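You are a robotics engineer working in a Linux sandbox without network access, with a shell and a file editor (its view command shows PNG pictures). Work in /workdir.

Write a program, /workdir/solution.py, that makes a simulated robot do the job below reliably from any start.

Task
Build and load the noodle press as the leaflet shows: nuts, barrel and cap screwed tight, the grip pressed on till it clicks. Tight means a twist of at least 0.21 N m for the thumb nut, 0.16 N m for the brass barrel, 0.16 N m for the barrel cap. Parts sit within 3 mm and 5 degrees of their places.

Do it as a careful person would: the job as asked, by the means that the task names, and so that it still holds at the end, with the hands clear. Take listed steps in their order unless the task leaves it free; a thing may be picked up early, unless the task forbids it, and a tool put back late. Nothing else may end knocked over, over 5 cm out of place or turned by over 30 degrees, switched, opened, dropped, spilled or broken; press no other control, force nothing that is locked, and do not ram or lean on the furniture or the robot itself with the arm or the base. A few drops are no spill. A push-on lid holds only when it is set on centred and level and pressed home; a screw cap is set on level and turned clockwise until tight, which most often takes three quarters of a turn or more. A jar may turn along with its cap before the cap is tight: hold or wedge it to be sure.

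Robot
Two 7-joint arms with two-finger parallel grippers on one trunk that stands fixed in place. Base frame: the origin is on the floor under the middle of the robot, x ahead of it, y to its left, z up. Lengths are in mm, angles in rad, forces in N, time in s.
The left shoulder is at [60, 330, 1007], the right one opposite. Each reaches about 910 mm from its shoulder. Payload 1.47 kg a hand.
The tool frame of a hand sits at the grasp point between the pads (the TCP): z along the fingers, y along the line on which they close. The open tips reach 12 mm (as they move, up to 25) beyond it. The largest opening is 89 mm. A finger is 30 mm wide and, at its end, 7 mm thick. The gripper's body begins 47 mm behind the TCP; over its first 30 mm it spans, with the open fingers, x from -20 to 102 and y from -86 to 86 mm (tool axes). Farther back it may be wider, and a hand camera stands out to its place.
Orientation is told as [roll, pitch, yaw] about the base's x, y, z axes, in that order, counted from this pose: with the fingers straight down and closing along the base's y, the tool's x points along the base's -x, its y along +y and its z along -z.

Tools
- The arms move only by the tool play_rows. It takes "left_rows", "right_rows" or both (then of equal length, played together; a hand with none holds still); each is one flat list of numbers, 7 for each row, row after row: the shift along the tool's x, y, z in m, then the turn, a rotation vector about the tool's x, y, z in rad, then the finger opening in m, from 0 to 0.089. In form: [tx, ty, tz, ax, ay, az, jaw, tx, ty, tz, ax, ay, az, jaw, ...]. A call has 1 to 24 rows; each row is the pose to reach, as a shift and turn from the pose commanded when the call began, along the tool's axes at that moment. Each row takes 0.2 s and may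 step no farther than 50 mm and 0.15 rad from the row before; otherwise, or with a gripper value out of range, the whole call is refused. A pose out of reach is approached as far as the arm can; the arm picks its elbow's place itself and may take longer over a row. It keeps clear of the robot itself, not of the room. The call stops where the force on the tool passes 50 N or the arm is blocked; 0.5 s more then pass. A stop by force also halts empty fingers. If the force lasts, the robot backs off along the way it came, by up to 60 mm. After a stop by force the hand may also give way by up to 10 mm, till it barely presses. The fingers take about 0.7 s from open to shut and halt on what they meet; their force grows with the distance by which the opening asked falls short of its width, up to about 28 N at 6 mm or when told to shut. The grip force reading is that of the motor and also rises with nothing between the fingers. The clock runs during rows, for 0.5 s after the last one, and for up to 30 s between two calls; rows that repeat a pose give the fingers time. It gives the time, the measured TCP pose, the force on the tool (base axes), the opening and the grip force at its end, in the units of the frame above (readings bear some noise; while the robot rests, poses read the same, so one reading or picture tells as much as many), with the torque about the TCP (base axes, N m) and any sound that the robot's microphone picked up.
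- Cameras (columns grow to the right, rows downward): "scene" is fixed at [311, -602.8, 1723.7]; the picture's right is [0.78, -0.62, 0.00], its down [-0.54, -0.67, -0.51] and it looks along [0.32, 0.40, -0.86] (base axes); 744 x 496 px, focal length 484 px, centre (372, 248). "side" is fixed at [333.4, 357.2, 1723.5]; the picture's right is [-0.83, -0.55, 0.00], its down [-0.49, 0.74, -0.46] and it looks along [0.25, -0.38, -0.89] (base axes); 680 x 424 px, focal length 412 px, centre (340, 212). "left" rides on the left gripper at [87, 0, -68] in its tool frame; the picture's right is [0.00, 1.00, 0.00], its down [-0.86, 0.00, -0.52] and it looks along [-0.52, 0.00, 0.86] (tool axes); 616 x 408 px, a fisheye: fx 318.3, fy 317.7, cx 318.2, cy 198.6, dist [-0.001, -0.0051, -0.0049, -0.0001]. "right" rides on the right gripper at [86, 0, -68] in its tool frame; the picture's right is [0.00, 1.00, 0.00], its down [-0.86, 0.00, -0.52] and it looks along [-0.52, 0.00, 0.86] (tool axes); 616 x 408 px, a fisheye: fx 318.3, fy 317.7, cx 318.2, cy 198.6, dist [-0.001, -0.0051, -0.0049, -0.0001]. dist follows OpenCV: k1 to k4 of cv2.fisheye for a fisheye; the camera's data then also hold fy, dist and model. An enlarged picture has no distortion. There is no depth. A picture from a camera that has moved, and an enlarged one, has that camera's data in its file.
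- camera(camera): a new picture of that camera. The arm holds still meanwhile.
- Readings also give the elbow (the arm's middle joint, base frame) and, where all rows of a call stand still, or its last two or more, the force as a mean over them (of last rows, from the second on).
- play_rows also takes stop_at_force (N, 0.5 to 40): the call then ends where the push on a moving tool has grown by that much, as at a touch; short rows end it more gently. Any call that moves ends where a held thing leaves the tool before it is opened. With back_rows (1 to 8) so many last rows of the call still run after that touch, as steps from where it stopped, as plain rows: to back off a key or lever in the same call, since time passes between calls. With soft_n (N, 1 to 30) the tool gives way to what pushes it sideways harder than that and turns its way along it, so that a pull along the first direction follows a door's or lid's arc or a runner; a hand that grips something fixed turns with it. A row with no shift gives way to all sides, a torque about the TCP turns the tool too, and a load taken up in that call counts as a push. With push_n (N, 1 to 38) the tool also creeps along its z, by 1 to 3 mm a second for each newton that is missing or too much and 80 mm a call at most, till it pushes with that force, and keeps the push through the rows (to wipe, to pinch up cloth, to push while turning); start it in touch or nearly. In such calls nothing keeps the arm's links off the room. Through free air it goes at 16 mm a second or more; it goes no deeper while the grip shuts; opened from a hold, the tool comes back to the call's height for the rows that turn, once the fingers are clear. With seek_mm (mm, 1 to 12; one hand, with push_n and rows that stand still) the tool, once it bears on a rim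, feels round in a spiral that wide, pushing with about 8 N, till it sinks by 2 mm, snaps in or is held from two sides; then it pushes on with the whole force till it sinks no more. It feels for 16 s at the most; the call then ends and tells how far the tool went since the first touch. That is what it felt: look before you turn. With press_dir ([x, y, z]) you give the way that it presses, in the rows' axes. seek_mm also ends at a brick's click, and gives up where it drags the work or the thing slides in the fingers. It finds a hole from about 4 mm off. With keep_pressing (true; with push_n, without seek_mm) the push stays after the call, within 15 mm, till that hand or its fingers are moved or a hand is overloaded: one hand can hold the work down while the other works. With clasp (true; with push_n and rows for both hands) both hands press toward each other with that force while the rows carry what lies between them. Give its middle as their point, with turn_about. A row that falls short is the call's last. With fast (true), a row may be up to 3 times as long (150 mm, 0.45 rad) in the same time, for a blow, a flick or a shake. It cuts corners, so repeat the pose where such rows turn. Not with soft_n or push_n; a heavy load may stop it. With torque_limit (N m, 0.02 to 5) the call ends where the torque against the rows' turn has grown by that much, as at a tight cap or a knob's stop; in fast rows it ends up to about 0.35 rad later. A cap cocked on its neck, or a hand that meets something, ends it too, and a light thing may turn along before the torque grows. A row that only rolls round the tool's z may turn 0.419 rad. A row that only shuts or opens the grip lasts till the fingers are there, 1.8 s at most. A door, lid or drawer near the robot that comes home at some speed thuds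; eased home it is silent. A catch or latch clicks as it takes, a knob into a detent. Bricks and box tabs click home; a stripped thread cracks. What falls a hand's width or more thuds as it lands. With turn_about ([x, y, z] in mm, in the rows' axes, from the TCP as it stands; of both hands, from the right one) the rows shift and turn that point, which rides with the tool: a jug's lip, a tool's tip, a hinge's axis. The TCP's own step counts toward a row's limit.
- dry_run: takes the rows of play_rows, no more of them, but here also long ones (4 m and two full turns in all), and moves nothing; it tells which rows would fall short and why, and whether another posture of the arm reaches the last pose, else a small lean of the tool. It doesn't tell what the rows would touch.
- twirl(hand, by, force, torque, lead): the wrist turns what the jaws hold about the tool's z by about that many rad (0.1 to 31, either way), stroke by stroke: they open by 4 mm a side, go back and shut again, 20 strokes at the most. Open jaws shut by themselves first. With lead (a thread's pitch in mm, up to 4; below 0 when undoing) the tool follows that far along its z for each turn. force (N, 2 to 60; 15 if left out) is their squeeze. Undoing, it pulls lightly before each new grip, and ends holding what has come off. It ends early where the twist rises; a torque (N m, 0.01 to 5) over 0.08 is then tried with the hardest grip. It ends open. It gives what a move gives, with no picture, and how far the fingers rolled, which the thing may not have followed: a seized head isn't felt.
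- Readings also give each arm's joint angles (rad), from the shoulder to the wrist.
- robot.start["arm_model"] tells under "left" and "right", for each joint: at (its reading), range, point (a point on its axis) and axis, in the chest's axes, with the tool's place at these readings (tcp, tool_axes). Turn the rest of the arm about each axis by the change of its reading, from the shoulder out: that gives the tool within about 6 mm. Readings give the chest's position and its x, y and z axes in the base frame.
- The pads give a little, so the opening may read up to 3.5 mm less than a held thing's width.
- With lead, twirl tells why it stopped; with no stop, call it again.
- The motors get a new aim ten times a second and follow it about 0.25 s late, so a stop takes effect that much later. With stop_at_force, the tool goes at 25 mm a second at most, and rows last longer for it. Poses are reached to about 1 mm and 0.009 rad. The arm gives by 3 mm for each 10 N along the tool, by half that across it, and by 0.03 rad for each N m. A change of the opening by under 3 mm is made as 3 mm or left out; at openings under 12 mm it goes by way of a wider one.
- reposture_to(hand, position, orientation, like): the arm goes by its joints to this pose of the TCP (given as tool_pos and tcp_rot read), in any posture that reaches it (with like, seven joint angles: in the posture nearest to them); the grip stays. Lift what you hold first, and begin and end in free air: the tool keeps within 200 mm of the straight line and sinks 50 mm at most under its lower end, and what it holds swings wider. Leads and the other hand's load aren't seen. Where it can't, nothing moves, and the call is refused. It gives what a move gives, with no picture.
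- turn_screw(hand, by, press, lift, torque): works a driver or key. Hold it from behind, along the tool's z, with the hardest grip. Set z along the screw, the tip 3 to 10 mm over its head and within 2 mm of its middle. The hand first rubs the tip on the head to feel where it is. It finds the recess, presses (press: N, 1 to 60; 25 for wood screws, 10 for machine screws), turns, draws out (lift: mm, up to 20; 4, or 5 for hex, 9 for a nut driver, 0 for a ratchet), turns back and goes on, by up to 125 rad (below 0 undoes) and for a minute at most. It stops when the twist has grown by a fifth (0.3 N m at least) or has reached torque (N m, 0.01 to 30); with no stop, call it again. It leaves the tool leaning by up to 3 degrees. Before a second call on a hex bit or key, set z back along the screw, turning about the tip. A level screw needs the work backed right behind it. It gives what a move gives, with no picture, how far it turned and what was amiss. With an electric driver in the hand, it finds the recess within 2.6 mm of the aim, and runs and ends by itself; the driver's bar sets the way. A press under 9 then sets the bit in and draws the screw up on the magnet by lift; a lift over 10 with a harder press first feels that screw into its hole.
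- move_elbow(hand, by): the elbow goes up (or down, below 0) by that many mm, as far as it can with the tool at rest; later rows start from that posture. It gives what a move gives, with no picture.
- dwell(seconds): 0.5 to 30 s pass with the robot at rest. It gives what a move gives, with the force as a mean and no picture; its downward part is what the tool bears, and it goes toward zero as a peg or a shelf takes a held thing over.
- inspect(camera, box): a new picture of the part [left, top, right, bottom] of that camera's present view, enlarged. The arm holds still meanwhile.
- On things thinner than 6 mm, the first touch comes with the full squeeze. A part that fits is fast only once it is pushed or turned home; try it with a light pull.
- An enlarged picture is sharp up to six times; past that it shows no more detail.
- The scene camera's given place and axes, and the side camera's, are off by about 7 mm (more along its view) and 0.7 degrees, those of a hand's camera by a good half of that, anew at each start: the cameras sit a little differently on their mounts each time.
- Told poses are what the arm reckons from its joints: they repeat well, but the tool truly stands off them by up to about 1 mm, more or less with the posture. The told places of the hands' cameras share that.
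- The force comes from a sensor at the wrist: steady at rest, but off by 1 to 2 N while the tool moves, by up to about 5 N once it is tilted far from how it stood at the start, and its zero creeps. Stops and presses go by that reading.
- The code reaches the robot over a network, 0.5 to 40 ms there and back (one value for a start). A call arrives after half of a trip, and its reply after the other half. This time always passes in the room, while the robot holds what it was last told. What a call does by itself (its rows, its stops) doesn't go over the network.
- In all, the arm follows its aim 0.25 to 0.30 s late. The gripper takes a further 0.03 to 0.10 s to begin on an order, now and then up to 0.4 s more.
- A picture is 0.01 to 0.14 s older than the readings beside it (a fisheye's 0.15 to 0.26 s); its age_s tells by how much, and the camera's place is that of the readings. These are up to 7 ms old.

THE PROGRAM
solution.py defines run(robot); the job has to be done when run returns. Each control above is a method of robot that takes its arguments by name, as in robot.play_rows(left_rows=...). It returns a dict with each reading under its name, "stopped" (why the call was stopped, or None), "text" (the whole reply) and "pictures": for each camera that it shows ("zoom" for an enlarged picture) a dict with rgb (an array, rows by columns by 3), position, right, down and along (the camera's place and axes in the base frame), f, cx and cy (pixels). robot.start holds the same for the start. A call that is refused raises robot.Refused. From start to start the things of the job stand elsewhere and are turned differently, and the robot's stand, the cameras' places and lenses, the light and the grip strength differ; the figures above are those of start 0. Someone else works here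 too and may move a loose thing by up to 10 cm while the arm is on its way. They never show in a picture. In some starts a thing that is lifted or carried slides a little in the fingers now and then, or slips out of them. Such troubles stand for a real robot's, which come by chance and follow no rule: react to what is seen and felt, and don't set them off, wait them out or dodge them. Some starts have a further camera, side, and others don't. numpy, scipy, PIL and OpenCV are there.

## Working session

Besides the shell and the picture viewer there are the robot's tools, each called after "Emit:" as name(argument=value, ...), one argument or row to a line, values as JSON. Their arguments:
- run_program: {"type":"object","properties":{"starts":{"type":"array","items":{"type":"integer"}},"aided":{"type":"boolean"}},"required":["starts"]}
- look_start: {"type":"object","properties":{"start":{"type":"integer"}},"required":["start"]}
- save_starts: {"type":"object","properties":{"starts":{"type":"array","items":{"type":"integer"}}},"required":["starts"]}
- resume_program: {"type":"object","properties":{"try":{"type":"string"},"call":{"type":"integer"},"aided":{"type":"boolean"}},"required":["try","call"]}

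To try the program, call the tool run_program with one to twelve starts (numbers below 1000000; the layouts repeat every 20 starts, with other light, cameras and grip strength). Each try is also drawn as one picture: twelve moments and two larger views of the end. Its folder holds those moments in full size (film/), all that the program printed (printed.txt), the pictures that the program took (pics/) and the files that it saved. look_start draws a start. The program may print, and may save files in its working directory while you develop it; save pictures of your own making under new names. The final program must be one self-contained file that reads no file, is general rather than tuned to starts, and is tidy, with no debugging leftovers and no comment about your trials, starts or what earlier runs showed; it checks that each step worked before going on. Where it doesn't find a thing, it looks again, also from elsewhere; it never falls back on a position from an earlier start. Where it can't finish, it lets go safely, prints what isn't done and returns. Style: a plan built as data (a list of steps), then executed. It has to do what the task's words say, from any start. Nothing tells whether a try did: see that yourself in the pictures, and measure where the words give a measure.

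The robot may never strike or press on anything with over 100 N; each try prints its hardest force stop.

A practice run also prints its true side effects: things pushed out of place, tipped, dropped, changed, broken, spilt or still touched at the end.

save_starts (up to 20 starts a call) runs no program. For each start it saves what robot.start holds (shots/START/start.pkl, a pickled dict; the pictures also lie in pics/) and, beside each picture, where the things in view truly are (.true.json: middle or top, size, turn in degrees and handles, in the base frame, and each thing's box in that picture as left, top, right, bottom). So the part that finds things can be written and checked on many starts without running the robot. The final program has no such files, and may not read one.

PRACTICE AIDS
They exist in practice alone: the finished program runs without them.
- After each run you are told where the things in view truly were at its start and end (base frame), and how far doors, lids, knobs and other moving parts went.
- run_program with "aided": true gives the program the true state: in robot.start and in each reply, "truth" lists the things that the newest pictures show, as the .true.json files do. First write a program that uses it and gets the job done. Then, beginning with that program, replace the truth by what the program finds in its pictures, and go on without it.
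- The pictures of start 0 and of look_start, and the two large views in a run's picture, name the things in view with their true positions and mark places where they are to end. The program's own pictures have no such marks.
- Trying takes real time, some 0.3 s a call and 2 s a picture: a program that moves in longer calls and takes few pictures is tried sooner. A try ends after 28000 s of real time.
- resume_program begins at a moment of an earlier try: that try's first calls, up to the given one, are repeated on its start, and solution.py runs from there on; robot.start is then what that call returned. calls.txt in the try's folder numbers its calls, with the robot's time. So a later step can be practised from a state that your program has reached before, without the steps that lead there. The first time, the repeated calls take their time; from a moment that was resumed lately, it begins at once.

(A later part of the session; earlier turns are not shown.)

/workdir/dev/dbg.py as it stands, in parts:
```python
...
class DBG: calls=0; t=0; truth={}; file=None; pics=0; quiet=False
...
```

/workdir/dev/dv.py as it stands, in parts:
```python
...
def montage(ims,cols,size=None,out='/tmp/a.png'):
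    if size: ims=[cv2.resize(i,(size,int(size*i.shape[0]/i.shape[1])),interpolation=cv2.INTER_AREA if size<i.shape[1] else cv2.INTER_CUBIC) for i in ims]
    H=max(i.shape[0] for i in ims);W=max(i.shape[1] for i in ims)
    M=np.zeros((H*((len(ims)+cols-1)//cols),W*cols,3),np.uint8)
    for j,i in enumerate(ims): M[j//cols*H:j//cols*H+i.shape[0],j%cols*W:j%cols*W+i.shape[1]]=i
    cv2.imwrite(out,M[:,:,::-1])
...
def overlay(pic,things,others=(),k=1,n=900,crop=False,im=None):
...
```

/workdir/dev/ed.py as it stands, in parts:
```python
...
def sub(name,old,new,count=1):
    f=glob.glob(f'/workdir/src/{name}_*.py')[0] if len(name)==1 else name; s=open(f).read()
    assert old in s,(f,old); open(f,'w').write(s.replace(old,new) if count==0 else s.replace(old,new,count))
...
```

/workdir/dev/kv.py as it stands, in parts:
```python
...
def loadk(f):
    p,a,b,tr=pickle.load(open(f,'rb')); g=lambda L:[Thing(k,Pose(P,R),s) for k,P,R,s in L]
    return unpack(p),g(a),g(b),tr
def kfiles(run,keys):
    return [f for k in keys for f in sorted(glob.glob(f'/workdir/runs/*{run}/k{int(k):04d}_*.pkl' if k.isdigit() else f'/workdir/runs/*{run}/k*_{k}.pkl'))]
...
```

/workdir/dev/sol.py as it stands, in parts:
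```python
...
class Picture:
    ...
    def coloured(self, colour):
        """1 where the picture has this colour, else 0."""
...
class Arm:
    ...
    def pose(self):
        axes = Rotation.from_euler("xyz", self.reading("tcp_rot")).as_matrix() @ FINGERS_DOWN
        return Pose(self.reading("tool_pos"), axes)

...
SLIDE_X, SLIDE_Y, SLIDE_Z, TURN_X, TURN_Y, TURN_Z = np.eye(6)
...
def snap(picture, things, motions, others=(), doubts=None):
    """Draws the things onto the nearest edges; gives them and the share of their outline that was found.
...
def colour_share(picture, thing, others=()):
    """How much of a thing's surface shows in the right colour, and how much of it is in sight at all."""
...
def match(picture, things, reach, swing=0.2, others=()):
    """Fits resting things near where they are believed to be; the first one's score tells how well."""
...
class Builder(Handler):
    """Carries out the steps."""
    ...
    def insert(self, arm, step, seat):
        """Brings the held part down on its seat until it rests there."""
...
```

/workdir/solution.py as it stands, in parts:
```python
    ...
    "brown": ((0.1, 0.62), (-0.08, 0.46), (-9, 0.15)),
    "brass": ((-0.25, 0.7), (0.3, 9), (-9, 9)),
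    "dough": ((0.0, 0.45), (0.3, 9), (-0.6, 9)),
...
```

```bash
cd /workdir; for f in dev/build.sh dev/resume.sh dev/dbg.py dev/ed.py dev/kv.py dev/plan.py dev/mos.py dev/det.py dev/fitprof.py dev/dv.py dev/common.py; do echo "### $f"; cat $f; done; ls /tmp/*.pkl /tmp/*.py; ls shots | tr '\n' ' '
```

```text
### dev/build.sh
#!/bin/bash
# usage: build.sh [extra files] -> solution.py with debugging; build.sh final -> clean solution.py
cd /workdir; cat src/*.py dev/dbg.py > dev/sol.py
if [ "$1" = final ]; then cat src/*.py | grep -v '# DEBUG$' > solution.py; else cat dev/sol.py "$@" > solution.py; fi
### dev/resume.sh
#!/bin/bash
# usage: resume.sh statefile [script with def go(B)]
cd /workdir; { echo "BLOB=__import__('base64').b64decode('$(base64 -w0 $1)')"; if [ -n "$2" ]; then cat $2; else printf 'def go(B):\n    for step in PLAN[len(B.scene.press)-1:]: checkpoint(B); B.perform(step)\n'; fi; printf 'def run(robot): go(restore(robot,BLOB))\n'; } > /tmp/res.py; dev/build.sh /tmp/res.py; python -c "import solution"; ls $1
### dev/dbg.py
import pickle,time,sys
np.set_printoptions(precision=2,suppress=True,linewidth=200,legacy='1.25')
class DBG: calls=0; t=0; truth={}; file=None; pics=0; quiet=False
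def note(*a):
    if DBG.quiet: return
    DBG.file=DBG.file or open('log.txt','w')
    print(f'[{DBG.calls} {DBG.t:.0f}s]',*a,file=DBG.file,flush=True)
def trace_call(link,name,args,reply):
    DBG.calls+=1; DBG.t=link.readings.get('time_s',0)
    if reply.get('pictures'): DBG.pics+=1
    if reply.get('truth'): DBG.truth=reply['truth']
    extra=[l for l in reply['text'].split('\n') if l.strip() and not l.startswith(('left','right','time_s','chest','truth'))]
    extra=[l for l in extra if 'changed by as much as was asked' not in l]
    if name not in('camera','inspect') and (extra or name!='play_rows'): note('   >',name,' | '.join(extra)[:400])
NAMES={'base':'press base','cup':'catching cup','yoke':'press yoke','leg':'press leg','die':'noodle die','dough':'dough roll','plunger':'press plunger','nut':'thumb nut','barrel':'brass barrel','cap':'barrel cap','grip':'plunger grip','rack':'peg board'}
def truly(thing):
    L=[t for t in DBG.truth if t['name']==NAMES[thing.kind]]
    if not L: return ''
    t=min(L,key=lambda t:np.linalg.norm(t['centre']-thing.middle)); c=np.array(t['centre'])
    if thing.kind=='yoke': c=c-18*level(rad(t['yaw']+90))
    return f"(belief-truth {(thing.middle-c).round(1)} z{t['foot_top_z']} yaw {t['yaw']} tilt {t['tilt']})"
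def pack(pic):
    d=dict(pic.data); d['rgb']=cv2.imencode('.png',pic.rgb)[1]
    return dict(data=d,pose=(pic.pose.p,pic.pose.R),tool=pic.tool and (pic.tool.p,pic.tool.R),gap=pic.gap)
def keep(tag,pic,things,others=()):
    if DBG.quiet: return
    f=lambda L:[(t.kind,t.pose.p,t.pose.R,t.score) for t in L]
    pickle.dump((pack(pic),f(things),f(others),DBG.truth),open(f'k{DBG.calls:04d}_{tag}.pkl','wb'))
def checkpoint(B):
    S=B.scene; P=lambda p:p and (p.p,p.R)
    pickle.dump((S.table.__dict__|{'leaflet':P(S.table.leaflet)},[[(t.kind,t.pose.p,t.pose.R) for t in L] for L in(S.press,S.loose)],[P(a.mount_error) for a in B.arms],DBG.calls),open(f'state{len(S.press)-1:02d}_{DBG.calls}.pkl','wb'))
    note('==== step',len(S.press)-1)
def restore(robot,blob):
    T,(press,loose),errs,DBG.calls=pickle.loads(blob); B=Builder(robot); S=B.scene
    S.table.__dict__.update(T|{'leaflet':T['leaflet'] and Pose(*T['leaflet'])})
    S.press,S.loose=[[Thing(k,Pose(p,R)) for k,p,R in L] for L in(press,loose)]
    for a,e in zip(B.arms,errs): a.mount_error=e and Pose(*e)
    return B
### dev/ed.py
import glob
def sub(name,old,new,count=1):
    f=glob.glob(f'/workdir/src/{name}_*.py')[0] if len(name)==1 else name; s=open(f).read()
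    assert old in s,(f,old); open(f,'w').write(s.replace(old,new) if count==0 else s.replace(old,new,count))
def between(name,a,b,new):
    f=glob.glob(f'/workdir/src/{name}_*.py')[0] if len(name)==1 else name; s=open(f).read()
    i=s.index(a); j=s.index(b,i+1) if b else len(s); open(f,'w').write(s[:i]+new+s[j:])
### dev/kv.py
import sys; sys.path.insert(0,'/workdir/dev')
from dv import *
DBG.quiet=True
def loadk(f):
    p,a,b,tr=pickle.load(open(f,'rb')); g=lambda L:[Thing(k,Pose(P,R),s) for k,P,R,s in L]
    return unpack(p),g(a),g(b),tr
def kfiles(run,keys):
    return [f for k in keys for f in sorted(glob.glob(f'/workdir/runs/*{run}/k{int(k):04d}_*.pkl' if k.isdigit() else f'/workdir/runs/*{run}/k*_{k}.pkl'))]
if __name__=='__main__':
    cols,size=int(sys.argv[1]),int(sys.argv[2]); ims=[]
    for spec in sys.argv[3:]:
        run,keys=spec.split(':')
        for f in kfiles(run,keys.split(',')):
            p,a,b,tr=loadk(f); ims.append(label(overlay(p,a,b,k=1.5,n=500) if a else p.rgb.copy(),f.split('start')[1][:-4],30,1))
    montage(ims,cols,size)
### dev/plan.py
import sys; sys.path.insert(0,'/workdir/dev')
from mos import *
DBG.quiet=True
class Rb: pass
SE=[(s.kind,s.rests) for s in PLAN]
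RISE=dict(cup=120,leg=125,yoke=50,cap=90)
for s in map(int,sys.argv[1:]):
    r=Rb(); r.start=pickle.load(open(f'/workdir/shots/{s}/start.pkl','rb')); L=Link(r); arms=[Arm(L,x) for x in('right','left')]
    S=Scene(Table(Picture(r.start['pictures']['scene']))); th=truths(s); S.press=th[:1]; S.loose=th[1:]; out=''; t0=time.time()
    for k,z in SE:
        t=[t for t in S.loose if t.kind==k][0]; n=sum(x.kind==k for x in S.press)
        seat=S.base.pose@Pose(UP*z+(STUDS[n] if k in('leg','nut') else 0))
        if k!='barrel':
            tr=best_transfer(S,arms,t,turned_goals(t,seat),[x for x in TILTS if x<=HOLDS[k].tilt],RISE.get(k,40))
            if tr: out+=f' {k[:2]}:{tr.arm.side[0]}{np.degrees(tilt_of(tr.pick.R)):.0f}/{tr.cost:.0f}'
            else:
                o=[(c,a.side[0],x) for a in arms for x in TILTS for c,p in picks(S,t,a,rad(x),cloud(S.without(t)))[:1]]
                out+=f' {k[:2].upper()}:'+('%.0f%s%d'%min(o) if o else 'NONE')
        S.loose.remove(t); t.pose=seat.raised(-43*(k=='dough')); S.press.append(t)
    print(s,out.replace('-0','0'),round(time.time()-t0))
    th=truths(s); S.press=th[:1]; S.loose=th[1:]; o=''
    for t in S.loose:
        if t.kind!='rack':
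            c=min([c for a in arms for x in TILTS for c,p in picks(S,t,a,rad(x),cloud(S.without(t)))[:1]],default=999)
            if c>40: o+=f' {t.kind}:{c:.0f}'
    print('    bare',o)
### dev/mos.py
import sys; sys.path.insert(0,'/workdir/dev')
from dv import *
def truths(s):
    T={}
    for f in glob.glob(f'/workdir/shots/{s%20}/pics/*.true.json'):
        for t in json.load(open(f))['things']:
            if t['name'] in KIND: T[t['name'],tuple(t['centre'])]=t
    return sorted([truth_thing(t) for t in T.values()],key=lambda t:list(SHAPES).index(t.kind))
def mosaics(cam='scene'):
    for d in sorted(glob.glob('/workdir/runs/00[68]_start*/data.pkl')):
        D=pickle.load(open(d,'rb')); s=int(d.split('start')[1].split('/')[0])
        if cam in D: yield s,unpack(D[cam]),Table(unpack(D['first'] if 'first' in D else D['start']['scene'])),truths(s)
if __name__=='__main__':
    ims=[]
    for s,p,T,th in mosaics():
        th=sweep(p,[t for t in th if t.kind!='rack'],[SLIDE_X,SLIDE_Y],[35,35])
        for k in SHAPES:
            if k=='rack': continue
            L=[t for t in th if t.kind==k]; t=L[len(L)//2]; u=p.project(t.middle); h=int((80 if k=='leg' else RADIUS[k]+22)*2*p.scale(t.middle))
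            ims.append(cv2.getRectSubPix(p.rgb,(h,h),tuple(map(float,u))))
    montage(ims,11,100)
### dev/det.py
import sys; sys.path.insert(0,'/workdir/dev')
from mos import *
R={k:([],[]) for k in MAIN_COLOUR}
for cam in sys.argv[1:]:
  for s,p,T,th in mosaics(cam):
    t0=time.time(); legs=[t for t in th if t.kind=='leg']
    th=[t for t in th if t.kind!='rack']+[Thing('rack',Pose(flat(sum(l.pose.p for l in legs)/3)+UP*740,turn(UP*bearing(legs[0].pose.p-legs[1].pose.p))))]
    th=sweep(p,th,[SLIDE_X,SLIDE_Y],[35,35])
    places=T.place(*np.meshgrid(np.arange(-60,560,4),np.arange(T.ends[0]-60,T.ends[1]+60,4)))
    ok=lambda P:T.margin(P)>-10 and T.leaflet_distance(P[None])[0]>0
    known=[]; msg=''
    for k in MAIN_COLOUR:
        if k=='leg':
            rack=[t for t in known if t.kind=='rack']
            F=[match(p,[Thing('leg',rack[0].pose@g)],4,0,known)[0] for g in PEGS] if rack else []
        else: F=spot(p,k,places,ok,known,7 if k=='nut' else 3)
        n=0
        for f in F:
            e=min(span(f.middle-t.middle) for t in th if t.kind==k)
            if e<15 and not any(span(f.middle-t.middle)<10 and t.kind==k for t in known):
                known.append(f); R[k][0].append((round(f.score,2),s)); n+=1
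                if k in SYMMETRY:
                    a=np.degrees(wrap(bearing(f.pose.R[:,0])-bearing([t for t in th if t.kind==k][0].pose.R[:,0]),SYMMETRY[k]))
                    if abs(a)>4: msg+=f' {k} yaw {a:.0f}'
            elif e>15: R[k][1].append((round(f.score,2),s,min(th,key=lambda t:span(t.middle-f.middle)).kind[:3]))
        if n<sum(t.kind==k for t in th): msg+=' miss '+k
    if msg: print(cam,s,round(time.time()-t0,1),msg)
for k,(a,b) in R.items(): print(k,sorted(a)[:5],'|',sorted(b)[::-1][:4])
### dev/fitprof.py
import sys; sys.path.insert(0,'/workdir/dev')
from dv import *
def tune(views,kind,make,x,motions,rounds=4,step=0.4):
    x=dict(x)
    def score():
        SHAPES[kind]=make(**x); s=0
        for p,f,oth in views:
            o=Outline(p,[f],oth,500); s+=o.agreement(o.pixels,1.5)
        return s/len(views)
    for it in range(rounds):
        score(); res=[snap(p,[f],motions(f),oth) for p,f,oth in views]; views=[(v[0],r[0][0],v[2]) for v,r in zip(views,res)]
        best=score()
        for k in x:
            for d in (step,-step):
                while True:
                    x[k]+=d; s=score()
                    if s>best: best=s
                    else: x[k]-=d; break
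        print(it,round(best,3),np.round([r[1] for r in res],2),{k:round(v,2) for k,v in x.items()}); step=max(step*0.6,0.12)
    return views
if __name__=='__main__':
    allv=pickle.load(open('/tmp/allv.pkl','rb'))
    V=[(p,f,()) for p,f in allv if f.kind=='barrel']
    def make(rs,zs,rk,zk,rb,zb,rt,ri): return [Turned("brass",[(ri,0,0.7),(rs-0.5,0),(rs,0.6),(rs,zs),(rk,zs+0.7,0.1),(rk,zk),(rb,zk+1.2),(rb,zb),(rt,zb+0.2,0.1),(rt,74.3),(rt-0.7,75,0.7),(21.3,75),(20.3,74,0.7),(20.3,8),(ri,7,0.2)])]
    V=tune(V,'barrel',make,dict(rs=27.3,zs=8,rk=28,zk=18,rb=24.4,zb=67,rt=23.7,ri=24),lambda f:[SLIDE_X,SLIDE_Y,TURN_Z,SLIDE_Z,np.r_[0,0,0,unit(np.cross(UP,f.axis))]])
    for p,f,_ in V: print(f.middle,np.degrees(np.arccos(f.axis[2])))
### dev/dv.py
import sys,pickle,glob,time,json; sys.path.insert(0,'/workdir/dev')
from sol import *
import sol
np.set_printoptions(precision=2,suppress=True,linewidth=170,legacy='1.25')
def unpack(d):
    data=dict(d['data']); data['rgb']=cv2.imdecode(data['rgb'],1); p=Picture(data)
    p.raw=p.pose; p.pose=Pose(*d['pose']); p.tool=d['tool'] and Pose(*d['tool']); p.gap=d['gap']; return p
def loadpic(f):
    c=json.load(open(f.replace('.png','.json'))); c['rgb']=cv2.imread(f)[:,:,::-1].copy(); return Picture(c)
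def montage(ims,cols,size=None,out='/tmp/a.png'):
    if size: ims=[cv2.resize(i,(size,int(size*i.shape[0]/i.shape[1])),interpolation=cv2.INTER_AREA if size<i.shape[1] else cv2.INTER_CUBIC) for i in ims]
    H=max(i.shape[0] for i in ims);W=max(i.shape[1] for i in ims)
    M=np.zeros((H*((len(ims)+cols-1)//cols),W*cols,3),np.uint8)
    for j,i in enumerate(ims): M[j//cols*H:j//cols*H+i.shape[0],j%cols*W:j%cols*W+i.shape[1]]=i
    cv2.imwrite(out,M[:,:,::-1])
def label(im,t,y=16,s=0.55): 
    cv2.putText(im,t,(3,y),0,s,(0,0,0),3); cv2.putText(im,t,(3,y),0,s,(255,255,0),1); return im
KIND={'press base':'base','catching cup':'cup','press yoke':'yoke','press leg':'leg','noodle die':'die','dough roll':'dough','press plunger':'plunger','thumb nut':'nut','brass barrel':'barrel','barrel cap':'cap','plunger grip':'grip','peg board':'rack'}
def truth_thing(t):
    k=KIND[t['name']]; c=np.array(t['centre'],float)
    R=turn(UP*rad(t['yaw']+90))
    if t['tilt']>5: R=turn(UP*rad(t['yaw']))@turn([0,rad(t['tilt']),0])
    p=c-R[:,2]*HEIGHT[k]/2
    if k=='yoke': p=p-18*R[:,0]
    if t['tilt']<1: p[2]=t['foot_top_z'][0]
    return Thing(k,Pose(p,R))
def overlay(pic,things,others=(),k=1,n=900,crop=False,im=None):
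    im=cv2.resize(pic.rgb,None,fx=k,fy=k,interpolation=cv2.INTER_CUBIC) if im is None else im
    o=Outline(pic,things,others,n)
    for u in (o.pixels+0.5)*k-0.5: cv2.circle(im,(int(round(u[0])),int(round(u[1]))),0 if k<1.5 else 1,(0,255,0) if things[0].kind in('base','yoke') else (255,0,255),-1)
    if crop and len(o.pixels):
        lo=o.pixels.min(0)*k; hi=o.pixels.max(0)*k; c=(lo+hi)/2; h=max(hi-lo)/2*1.12
        im=cv2.getRectSubPix(im,(int(2*h),int(2*h)),(float(int(c[0])),float(int(c[1]))))
    return im
### dev/common.py
import pickle,time
def pack(pic):
    d=dict(pic.data); d['rgb']=cv2.imencode('.png',pic.rgb)[1]
    return dict(data=d,pose=(pic.pose.p,pic.pose.R),tool=pic.tool and (pic.tool.p,pic.tool.R),gap=pic.gap)
def arc(arm,goal):
    a,b=arm.polar(arm.aim,True),arm.polar(goal)
    arm.go(*[arm.from_polar(a+(b-a)*s) for s in np.linspace(0,1,12)[1:-1]],goal)
def ball(P,r): return P+r*np.array([unit(np.array(v,float)) for v in itertools.product((-1,0,1),repeat=3)])
/tmp/C.pkl
/tmp/allv.pkl
/tmp/f1.py
/tmp/f2.py
/tmp/g.py
/tmp/st17.pkl
/tmp/v.py
0 1 10 11 12 13 14 15 16 17 18 19 2 3 4 5 6 7 8 9 
```

```bash
cd /workdir; cat runs/012_start17/log.txt | tail -30; ls runs/012_start17 runs/012_start17/pics | head -40; cat runs/012_start17/printed.txt | tail; cat /tmp/f2.py
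```

```text
[68 499s]    > dwell 
[69 500s]    > dwell 
[70 501s]    > dwell 
[73 503s]    > dwell 
[74 504s]    > dwell 
[75 505s]    > dwell 
[78 507s]    > dwell 
[79 508s]    > dwell 
[80 509s]    > dwell 
[83 511s]    > dwell 
[84 512s]    > dwell 
[85 513s]    > dwell 
[88 515s]    > dwell 
[89 516s]    > dwell 
[90 517s]    > dwell 
[93 518s]    > dwell 
[94 519s]    > dwell 
[95 520s]    > dwell 
[98 522s]    > dwell 
[99 523s]    > dwell 
[100 524s]    > dwell 
[103 526s]    > dwell 
[104 527s]    > dwell 
[105 528s]    > dwell 
[108 530s]    > dwell 
[109 531s]    > dwell 
[110 532s]    > dwell 
[113 534s]    > dwell 
[114 535s]    > dwell 
[115 536s]    > dwell 
runs/012_start17:
calls.txt
film
film.png
log.txt
pics
printed.txt
solution.py

runs/012_start17/pics:
279_right.json
279_right.png
280_right.json
280_right.png
282_right.json
282_right.png
285_right.json
285_right.png
290_right.json
290_right.png
295_right.json
295_right.png
300_right.json
300_right.png
305_right.json
305_right.png
310_right.json
310_right.png
316_right.json
316_right.png
321_right.json
321_right.png
326_right.json
326_right.png
331_right.json
331_right.png
336_right.json
336_right.png
341_right.json
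341_right.png
-157.0 -43.0 [-0.5  -0.22 -0.16 -0.31] 
-158.9 -45.0 [-0.41 -0.42 -0.03 -0.3 ] 
-161.0 -47.0 [-0.37 -0.43 -0.05 -0.35] 
-163.0 -48.0 [-0.57 -0.44 -0.06 -0.09] 
-165.1 -50.0 [-0.55 -0.48 -0.14 -0.32] 
-167.0 -51.0 [-0.54 -0.15 -0.39 -0.3 ] 
-169.2 -51.0 [-0.51 -0.39 -0.11 -0.33] 
-171.4 -51.0 [-0.48 -0.16 -0.28 -0.08] 
-173.4 -52.0 [-0.45 -0.36 -0.12 -0.27] 
-175.4 -52.0 [-0.39 -0.39 -0.31 -0.3 ] 
import sys; sys.path.insert(0,'/workdir/dev')
from kv import *
from fitprof import tune
p,things,_,tr=loadk(kfiles('010_start17',['511'])[0])
T=Table(Picture(pickle.load(open('/workdir/shots/17/start.pkl','rb'))['pictures']['scene']))
b=things[0]; b.pose=Pose(np.array([477.,-506,740]),turn(UP*bearing(b.pose.R[:,0]))); press=[b]
for s in PLAN[:9]: press.append(Thing(s.kind,b.pose@Pose(UP*s.seat+(STUDS[sum(x.kind==s.kind for x in press)] if s.on_stud else 0))))
pickle.dump((T.__dict__|{'leaflet':(T.leaflet.p,T.leaflet.R)},[[(t.kind,t.pose.p,t.pose.R) for t in L] for L in(press,things[10:])],[(np.array([-2.31,4.94,3.24]),turn(rad([0.22,-0.1,0.22]))),None],511),open('/tmp/st17.pkl','wb'))
ims=[]
for k in ('511','500'):
    p,a,_,_=loadk(kfiles('010_start17',[k])[0]); f=[t for t in a if t.kind=='barrel']; ims+=[overlay(p,f,k=3,crop=True,n=500)]
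p,a,b,_=loadk(kfiles('010_start17',['host'])[-1]); ims.append(overlay(p,a,b,k=2))
montage(ims,3,500)
# planning cases
class Rb: pass
from mos import truths
for s,kind in [(7,'barrel'),(4,'cup')]:
    r=Rb(); r.start=pickle.load(open(f'/workdir/shots/{s}/start.pkl','rb')); B=Builder(r); S=B.scene; th=truths(s); S.press=th[:1]; S.loose=th[1:]
    for st in PLAN:
        t=[t for t in S.loose if t.kind==st.kind][0]
        if st.kind==kind: break
        S.loose.remove(t); t.pose=S.base.pose@B.seats(st)[0]; S.press.append(t)
    plan=(lambda:standing_transfer(S,B.arms,t)) if kind=='barrel' else (lambda:B.press_transfer(st,t))
    t0=time.time(); a=plan(); b=staging_transfer(S,B.arms,t,plan); print(s,a and a.cost,b and (b.cost,b.goal.p),time.time()-t0)
```

```bash
cd /workdir; dev/build.sh; cat > /tmp/v.py <<'E'
import sys; sys.path.insert(0,'/workdir/dev')
from kv import *
p,a,_,tr=loadk(kfiles('010_start17',['511'])[0]); f=[t for t in a if t.kind=='barrel']
oth=[t for t in a if t is not f[0]]
m=match(p,f,22,others=oth); print(m[0].score,m[0].pose.p-f[0].pose.p,colour_share(p,m[0],oth),snap(p,m,[SLIDE_X,SLIDE_Y],oth)[1])
print([t for t in tr if 'barrel' in t['name']], m[0].pose.p)
montage([overlay(p,m,k=3,crop=True,n=500),p.rgb.copy()],2,700)
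E
OMP_NUM_THREADS=1 python /tmp/v.py; tail -40 runs/010_start17/log.txt | cut -c1-220
```

```text
0.35416979667922355 [-0.23  0.49  0.  ] (0.36422312, 1.0) 0.6789957225397577
[{'name': 'brass barrel', 'centre': [559.0, -293.0, 777.0], 'size': [56.0, 56.0, 75.0], 'yaw': 10.0, 'tilt': 0, 'foot_top_z': [740.0, 815.0]}, {'name': 'barrel cap', 'centre': [503.0, -713.0, 748.0], 'size': [56.0, 56.0, 16.0], 'yaw': -24.0, 'tilt': 0, 'foot_top_z': [740.0, 756.0]}] [ 559.   -291.55  740.  ]
[452 887s]   host yoke [ 0.41 -0.06] 0.31
[457 896s]   lower: above 8.2 aside [ 0.25 -0.52] push [ 0.1  0.2 -0.2]
[458 898s]   lower: above 5.9 aside [ 0.35 -0.42] push [0.  0.2 1.4]
[458 898s]   rests at [ -0.36  -0.71 102.11] short 1.9
[461 901s]   placed (belief-truth [-0.6  0.3 -1.7] z[844.0, 860.0] yaw -132.0 tilt 0)
[461 901s] pick barrel right cost 57 swing, tilt [-67.   0.]
[462 906s]   travel right [ 148. -780.  872.] joints [-0.48  0.14 -0.91  2.23  0.15  0.84  1.06] off [-1.2  0.5 -0.6]
[463 906s]   update barrel [6.2 5. ] 0.57
[463 906s]   update dough [ 0.2 -0.2] 0.89
[463 906s]   update grip [0.6 0.4] 0.78
[464 906s]   measure barrel [0.2 0.1] 0.45 (belief-truth [ 0.7  0.8 -0.5] z[736.0, 797.0] yaw 34.0 tilt 94)
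[466 912s]    > reposture_to 
[467 916s]   travel right [ 155. -775.  824.] joints [-1.6   0.18  0.24  2.29 -0.07  0.68  1.24] off [-1.3 -0.5  0.3]
[468 916s]   measure barrel [-0.2 -0.4] 0.53 (belief-truth [ 0.6  0.5 -0.5] z[736.0, 797.0] yaw 34.0 tilt 94)
[470 921s]   grasp barrel gap 48.5 grip 21.9 force [-0.9  0.8  0.8] off [ 0.18 -0.41 -0.07]
[471 921s]   hold barrel gap 48.5 ahead/across/up [0.13 0.54 0.47] turn [0.09 0.04] q 0.53 (belief-truth [ 0.8  0.2 -0.5] z[736.0, 797.0] yaw 28.0 tilt 94)
[474 925s]   hold barrel gap 48.5 ahead/across/up [0.08 0.56 0.5 ] turn [0.16 0.14] q 0.55 (belief-truth [ 1.   0.  -0.4] z[796.0, 858.0] yaw 31.0 tilt 94)
[476 932s]   travel right [ 557. -292.  832.] joints [-0.73  0.41  0.85  2.09 -0.42  0.81  0.3 ] off [ 0.1  0.3 -0.1]
[477 932s]   hold barrel gap 48.5 ahead/across/up [ 0.08 -0.59  0.28] turn [0.05 0.04] q 0.55 (belief-truth [0.3 1.3 0.4] z[796.0, 857.0] yaw -178.0 tilt 94)
[479 936s]   lower: above 4.0 aside [ 0.58 -0.12] push [-0.4 -0.2  0.8]
[481 940s] pick barrel right cost 55 swing, tilt [-0. 55.]
[485 955s]   travel right [ 546. -293.  869.] joints [-1.48 -0.42  1.65  2.5   2.73  0.39 -2.36] off [-0.1  0.5 -0.2]
[486 955s]   update rack [-1.6  0.4] 0.88
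[486 955s]   update barrel [-0.4  3.3] 0.66
[487 955s]   measure barrel [ 0.1 -0.4] 0.56 (belief-truth [-1.1  0.9 -0.5] z[733.0, 800.0] yaw 130.0 tilt 94)
[491 973s]   travel right [ 546. -290.  828.] joints [-1.66 -0.52  1.85  2.52  2.8   0.52 -2.35] off [-1.5 -0.4 -0.3]
[492 973s]   measure barrel [-0.   0.2] 0.55 (belief-truth [-1.1  1.1 -0.5] z[733.0, 800.0] yaw 130.0 tilt 94)
[494 977s]   grasp barrel gap 48.8 grip 21.4 force [-1.2  1.3  1.1] off [-0.15  0.5  -0.1 ]
[495 977s]   hold barrel gap 48.8 ahead/across/up [-0.12 -0.26 -0.51] turn [-2.31  0.23] q 0.61 (belief-truth [-1.   0.5  0.5] z[733.0, 800.0] yaw 129.0 tilt 94)
[498 981s]   hold barrel gap 48.8 ahead/across/up [-0.56 -0.03 -0.64] turn [-1.11  0.17] q 0.72 (belief-truth [-0.8  0.4 -0.3] z[793.0, 860.0] yaw 128.0 tilt 94)
[499 985s]   travel right [ 563. -292.  851.] joints [-2.64 -1.    2.36  1.11  0.48  1.92 -0.31] off [-0.5 -0.3 -0.3]
[500 985s]   hold barrel gap 48.8 ahead/across/up [-0.18 -0.79 -0.31] turn [-1.11 -0.89] q 0.68 (belief-truth [ 0.7 -0.2  0.2] z[799.0, 875.0] yaw 10.0 tilt 1)
[502 988s]   lower: above 7.3 aside [0.36 0.12] push [-0.3  0.2  0.2]
[503 990s]   lower: above 4.5 aside [ 0.46 -0.08] push [-0.4 -0.2  0.5]
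[505 993s] pick barrel right cost 0 swing, tilt [0. 0.]
[508 1002s]    > reposture_to 
[510 1010s]   travel right [ 559. -292.  908.] joints [-0.7   0.24  0.82  2.01 -0.21  0.98  0.15] off [ 0.1 -0.4  0.4]
[511 1010s]   update base [ 0.9 -1.8] 0.36
[511 1010s]   update barrel [-0.2  0.5] 0.35
[511 1010s]   gone barrel
```

View /tmp/a.png

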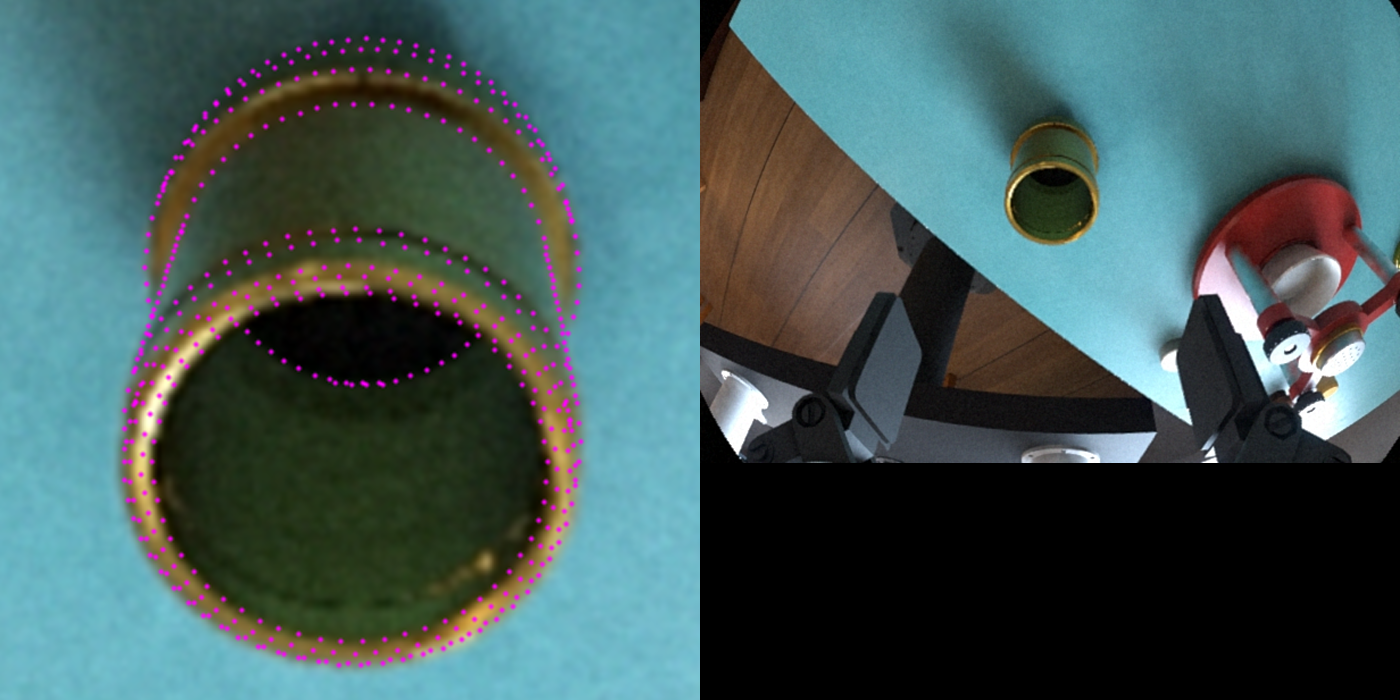

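```bash
cd /workdir; cat > /tmp/v.py <<'E'
import sys; sys.path.insert(0,'/workdir/dev')
from kv import *
p,a,_,tr=loadk(kfiles('010_start17',['511'])[0]); f=[t for t in a if t.kind=='barrel']
p.coloured('brass'); H=p._cache['hues']
for v in range(90,225,6): print(v,H[v,312],p.rgb[v,312])
E
OMP_NUM_THREADS=1 python /tmp/v.py
```

```text
90 [-0.44  0.   -0.68] [42 70 72]
96 [-0.43 -0.01 -0.92] [35 57 57]
102 [-0.3   0.22 -1.06] [35 48 37]
108 [ 0.11  0.55 -1.04] [56 48 23]
114 [-0.05  0.44 -1.04] [48 52 32]
120 [-0.21  0.4  -0.82] [52 66 42]
126 [-0.24  0.38 -0.78] [51 67 44]
132 [-0.23  0.47 -0.79] [49 64 35]
138 [-0.19  0.49 -0.86] [47 60 34]
144 [ 0.16  0.64 -0.46] [115  95  46]
150 [ 0.19  0.21 -2.64] [3 0 0]
156 [ 0.02 -0.07 -2.59] [4 3 4]
162 [-0.13  0.18 -2.6 ] [2 3 2]
168 [-0.31  0.64 -1.39] [25 36 14]
174 [-0.29  0.59 -1.06] [37 51 26]
180 [-0.32  0.63 -1.06] [32 47 21]
186 [-0.3   0.64 -0.94] [42 60 29]
192 [-0.31  0.64 -1.01] [36 50 23]
198 [-0.29  0.63 -0.93] [41 57 28]
204 [-0.32  0.7  -0.83] [44 61 25]
210 [-0.13  0.73 -0.72] [55 68 27]
216 [-0.27  0.05  0.04] [120 164 158]
222 [-0.5  -0.08  0.17] [111 185 201]
```

```bash
cd /workdir/dev; python - <<'E'
from ed import *
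sub('a','"brass": ((-0.25, 0.7), (0.3, 9), (-9, 9)),','"brass": ((-0.5, 0.7), (0.27, 9), (-9, 9)),')
E
cd ..; dev/resume.sh /tmp/st17.pkl; grep -n '"brass": ' solution.py
```

```text
/tmp/st17.pkl
95:    "brass": ((-0.5, 0.7), (0.27, 9), (-9, 9)),
```

Emit:
resume_program(
  try="010_start17",
  call=511,
  aided=true,
)

```text
start 17: the program crashed; ended at 1010 s after 0 calls; force stops 0; side effects: none; picture: runs/013_start17/film.png
truly, at the start (base frame, mm): press base middle [477.0, -507.0, 799.0], turned -138.0 degrees; catching cup middle [608.0, -611.0, 756.0], turned 139.0 degrees; press yoke middle [663.0, -354.0, 750.0], turned -84.0 degrees; press leg middle [741.0, -168.0, 787.0], turned -155.0 degrees; press leg middle [762.0, -214.0, 787.0], turned -155.0 degrees; press leg middle [783.0, -259.0, 787.0], turned -155.0 degrees; noodle die middle [332.0, -626.0, 748.0], turned -155.0 degrees; dough roll middle [271.0, -701.0, 757.0], turned -19.0 degrees; press plunger middle [360.0, -431.0, 783.0], turned -49.0 degrees; thumb nut middle [505.0, -311.0, 748.0], turned -8.0 degrees; thumb nut middle [572.0, -243.0, 748.0], turned -12.0 degrees; thumb nut middle [624.0, -197.0, 748.0], turned 44.0 degrees; brass barrel middle [152.0, -777.0, 767.0], turned 34.0 degrees; barrel cap middle [503.0, -713.0, 748.0], turned -24.0 degrees; plunger grip middle [236.0, -634.0, 755.0], turned 48.0 degrees
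truly, at the end (base frame, mm): press base middle [477.0, -507.0, 799.0], turned -138.0 degrees; catching cup middle [478.0, -506.0, 772.0], turned 11.0 degrees; press yoke middle [490.0, -520.0, 841.0], turned -138.0 degrees; press leg middle [406.0, -521.0, 793.0], turned -144.0 degrees; press leg middle [526.0, -560.0, 793.0], turned -146.0 degrees; press leg middle [499.0, -439.0, 793.0], turned -176.0 degrees; noodle die middle [478.0, -506.0, 852.0], turned -132.0 degrees; dough roll middle [271.0, -701.0, 757.0], turned -19.0 degrees; press plunger middle [360.0, -431.0, 783.0], turned -49.0 degrees; thumb nut middle [499.0, -438.0, 852.0], turned -39.0 degrees; thumb nut middle [407.0, -522.0, 852.0], turned -62.0 degrees; thumb nut middle [525.0, -560.0, 852.0], turned -7.0 degrees; brass barrel middle [559.0, -293.0, 777.0], turned 10.0 degrees; barrel cap middle [503.0, -713.0, 748.0], turned -24.0 degrees; plunger grip middle [236.0, -634.0, 755.0], turned 48.0 degrees; peg board middle [762.0, -213.0, 754.0], turned -155.0 degrees
Traceback (most recent call last):
  File "solution.py", line 1682, in run
    def run(robot): go(restore(robot,BLOB))
                       ~~~~~~~^^^^^^^^^^^^
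  File "solution.py", line 1674, in restore
    T,(press,loose),errs,DBG.calls=pickle.loads(blob); B=Builder(robot); S=B.scene
                                                         ~~~~~~~^^^^^^^
  File "solution.py", line 1207, in __init__
    self.arms = [Arm(self.link, side) for side in ("right", "left")]
                 ~~~^^^^^^^^^^^^^^^^^
  File "solution.py", line 542, in __init__
    self.lens = Picture(start["pictures"][side])
                        ~~~~~~~~~~~~~~~~~^^^^^^
KeyError: 'left'
```

```bash
cd /workdir/dev; python - <<'E'
from ed import *
sub('dbg.py',"""    T,(press,loose),errs,DBG.calls=pickle.loads(blob); B=Builder(robot); S=B.scene
""","""    for c in ('left','right','scene'):
        if c not in robot.start.setdefault('pictures',{}): robot.start['pictures'][c]=robot.camera(camera=c)['pictures'][c]; DBG.extra+=1
    T,(press,loose),errs,DBG.calls=pickle.loads(blob); B=Builder(robot); S=B.scene; DBG.calls+=DBG.extra
""")
sub('dbg.py','calls=0;','calls=0; extra=0;')
E
cd ..; dev/resume.sh /tmp/st17.pkl
```

```text
/tmp/st17.pkl
```

Emit:
resume_program(
  try="010_start17",
  call=511,
  aided=true,
)

```text
start 17: the program crashed; ended at 1330 s after 216 calls; force stops 0; side effects: press dough broken; picture: runs/014_start17/film.png
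truly, at the start (base frame, mm): press base middle [477.0, -507.0, 799.0], turned -138.0 degrees; catching cup middle [608.0, -611.0, 756.0], turned 139.0 degrees; press yoke middle [663.0, -354.0, 750.0], turned -84.0 degrees; press leg middle [741.0, -168.0, 787.0], turned -155.0 degrees; press leg middle [762.0, -214.0, 787.0], turned -155.0 degrees; press leg middle [783.0, -259.0, 787.0], turned -155.0 degrees; noodle die middle [332.0, -626.0, 748.0], turned -155.0 degrees; dough roll middle [271.0, -701.0, 757.0], turned -19.0 degrees; press plunger middle [360.0, -431.0, 783.0], turned -49.0 degrees; thumb nut middle [505.0, -311.0, 748.0], turned -8.0 degrees; thumb nut middle [572.0, -243.0, 748.0], turned -12.0 degrees; thumb nut middle [624.0, -197.0, 748.0], turned 44.0 degrees; brass barrel middle [152.0, -777.0, 767.0], turned 34.0 degrees; barrel cap middle [503.0, -713.0, 748.0], turned -24.0 degrees; plunger grip middle [236.0, -634.0, 755.0], turned 48.0 degrees
truly, at the end (base frame, mm): press base middle [477.0, -507.0, 799.0], turned -138.0 degrees; catching cup middle [478.0, -506.0, 772.0], turned 11.0 degrees; press yoke middle [490.0, -520.0, 841.0], turned -138.0 degrees; press leg middle [406.0, -521.0, 793.0], turned -144.0 degrees; press leg middle [525.0, -561.0, 793.0], turned -146.0 degrees; press leg middle [499.0, -439.0, 793.0], turned -176.0 degrees; dough roll middle [478.0, -507.0, 876.0], turned 22.0 degrees; press plunger middle [478.0, -506.0, 935.0], turned -67.0 degrees; thumb nut middle [499.0, -438.0, 852.0], turned -39.0 degrees; thumb nut middle [407.0, -521.0, 852.0], turned -62.0 degrees; thumb nut middle [525.0, -560.0, 852.0], turned -7.0 degrees; brass barrel middle [478.0, -506.0, 882.0], turned 169.0 degrees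; barrel cap middle [478.0, -506.0, 918.0], turned -147.0 degrees; plunger grip middle [479.0, -506.0, 983.0], turned 90.0 degrees; noodle press leaflet middle [663.0, -807.0, 873.0], turned -130.0 degrees
Traceback (most recent call last):
  File "solution.py", line 1684, in run
    def run(robot): go(restore(robot,BLOB))
                    ~~^^^^^^^^^^^^^^^^^^^^^
  File "solution.py", line 1683, in go
    for step in PLAN[len(B.scene.press)-1:]: checkpoint(B); B.perform(step)
                                                            ~~~~~~~~~^^^^^^
  File "solution.py", line 1609, in perform
    self.release(arm, self.headroom(step))
    ~~~~~~~~~~~~^^^^^^^^^^^^^^^^^^^^^^^^^^
  File "solution.py", line 1435, in release
    arm.go(arm.pose.raised(min(rise, 30)), self.above(arm, arm.pose, rise), speed=100)
    ~~~~~~^^^^^^^^^^^^^^^^^^^^^^^^^^^^^^^^^^^^^^^^^^^^^^^^^^^^^^^^^^^^^^^^^^^^^^^^^^^^
  File "solution.py", line 652, in go
    raise Trouble(f"the {self.side} arm did not arrive: {reply['stopped'] or 'it fell short'}")
<run_path>.Trouble: the right arm did not arrive: it fell short
```

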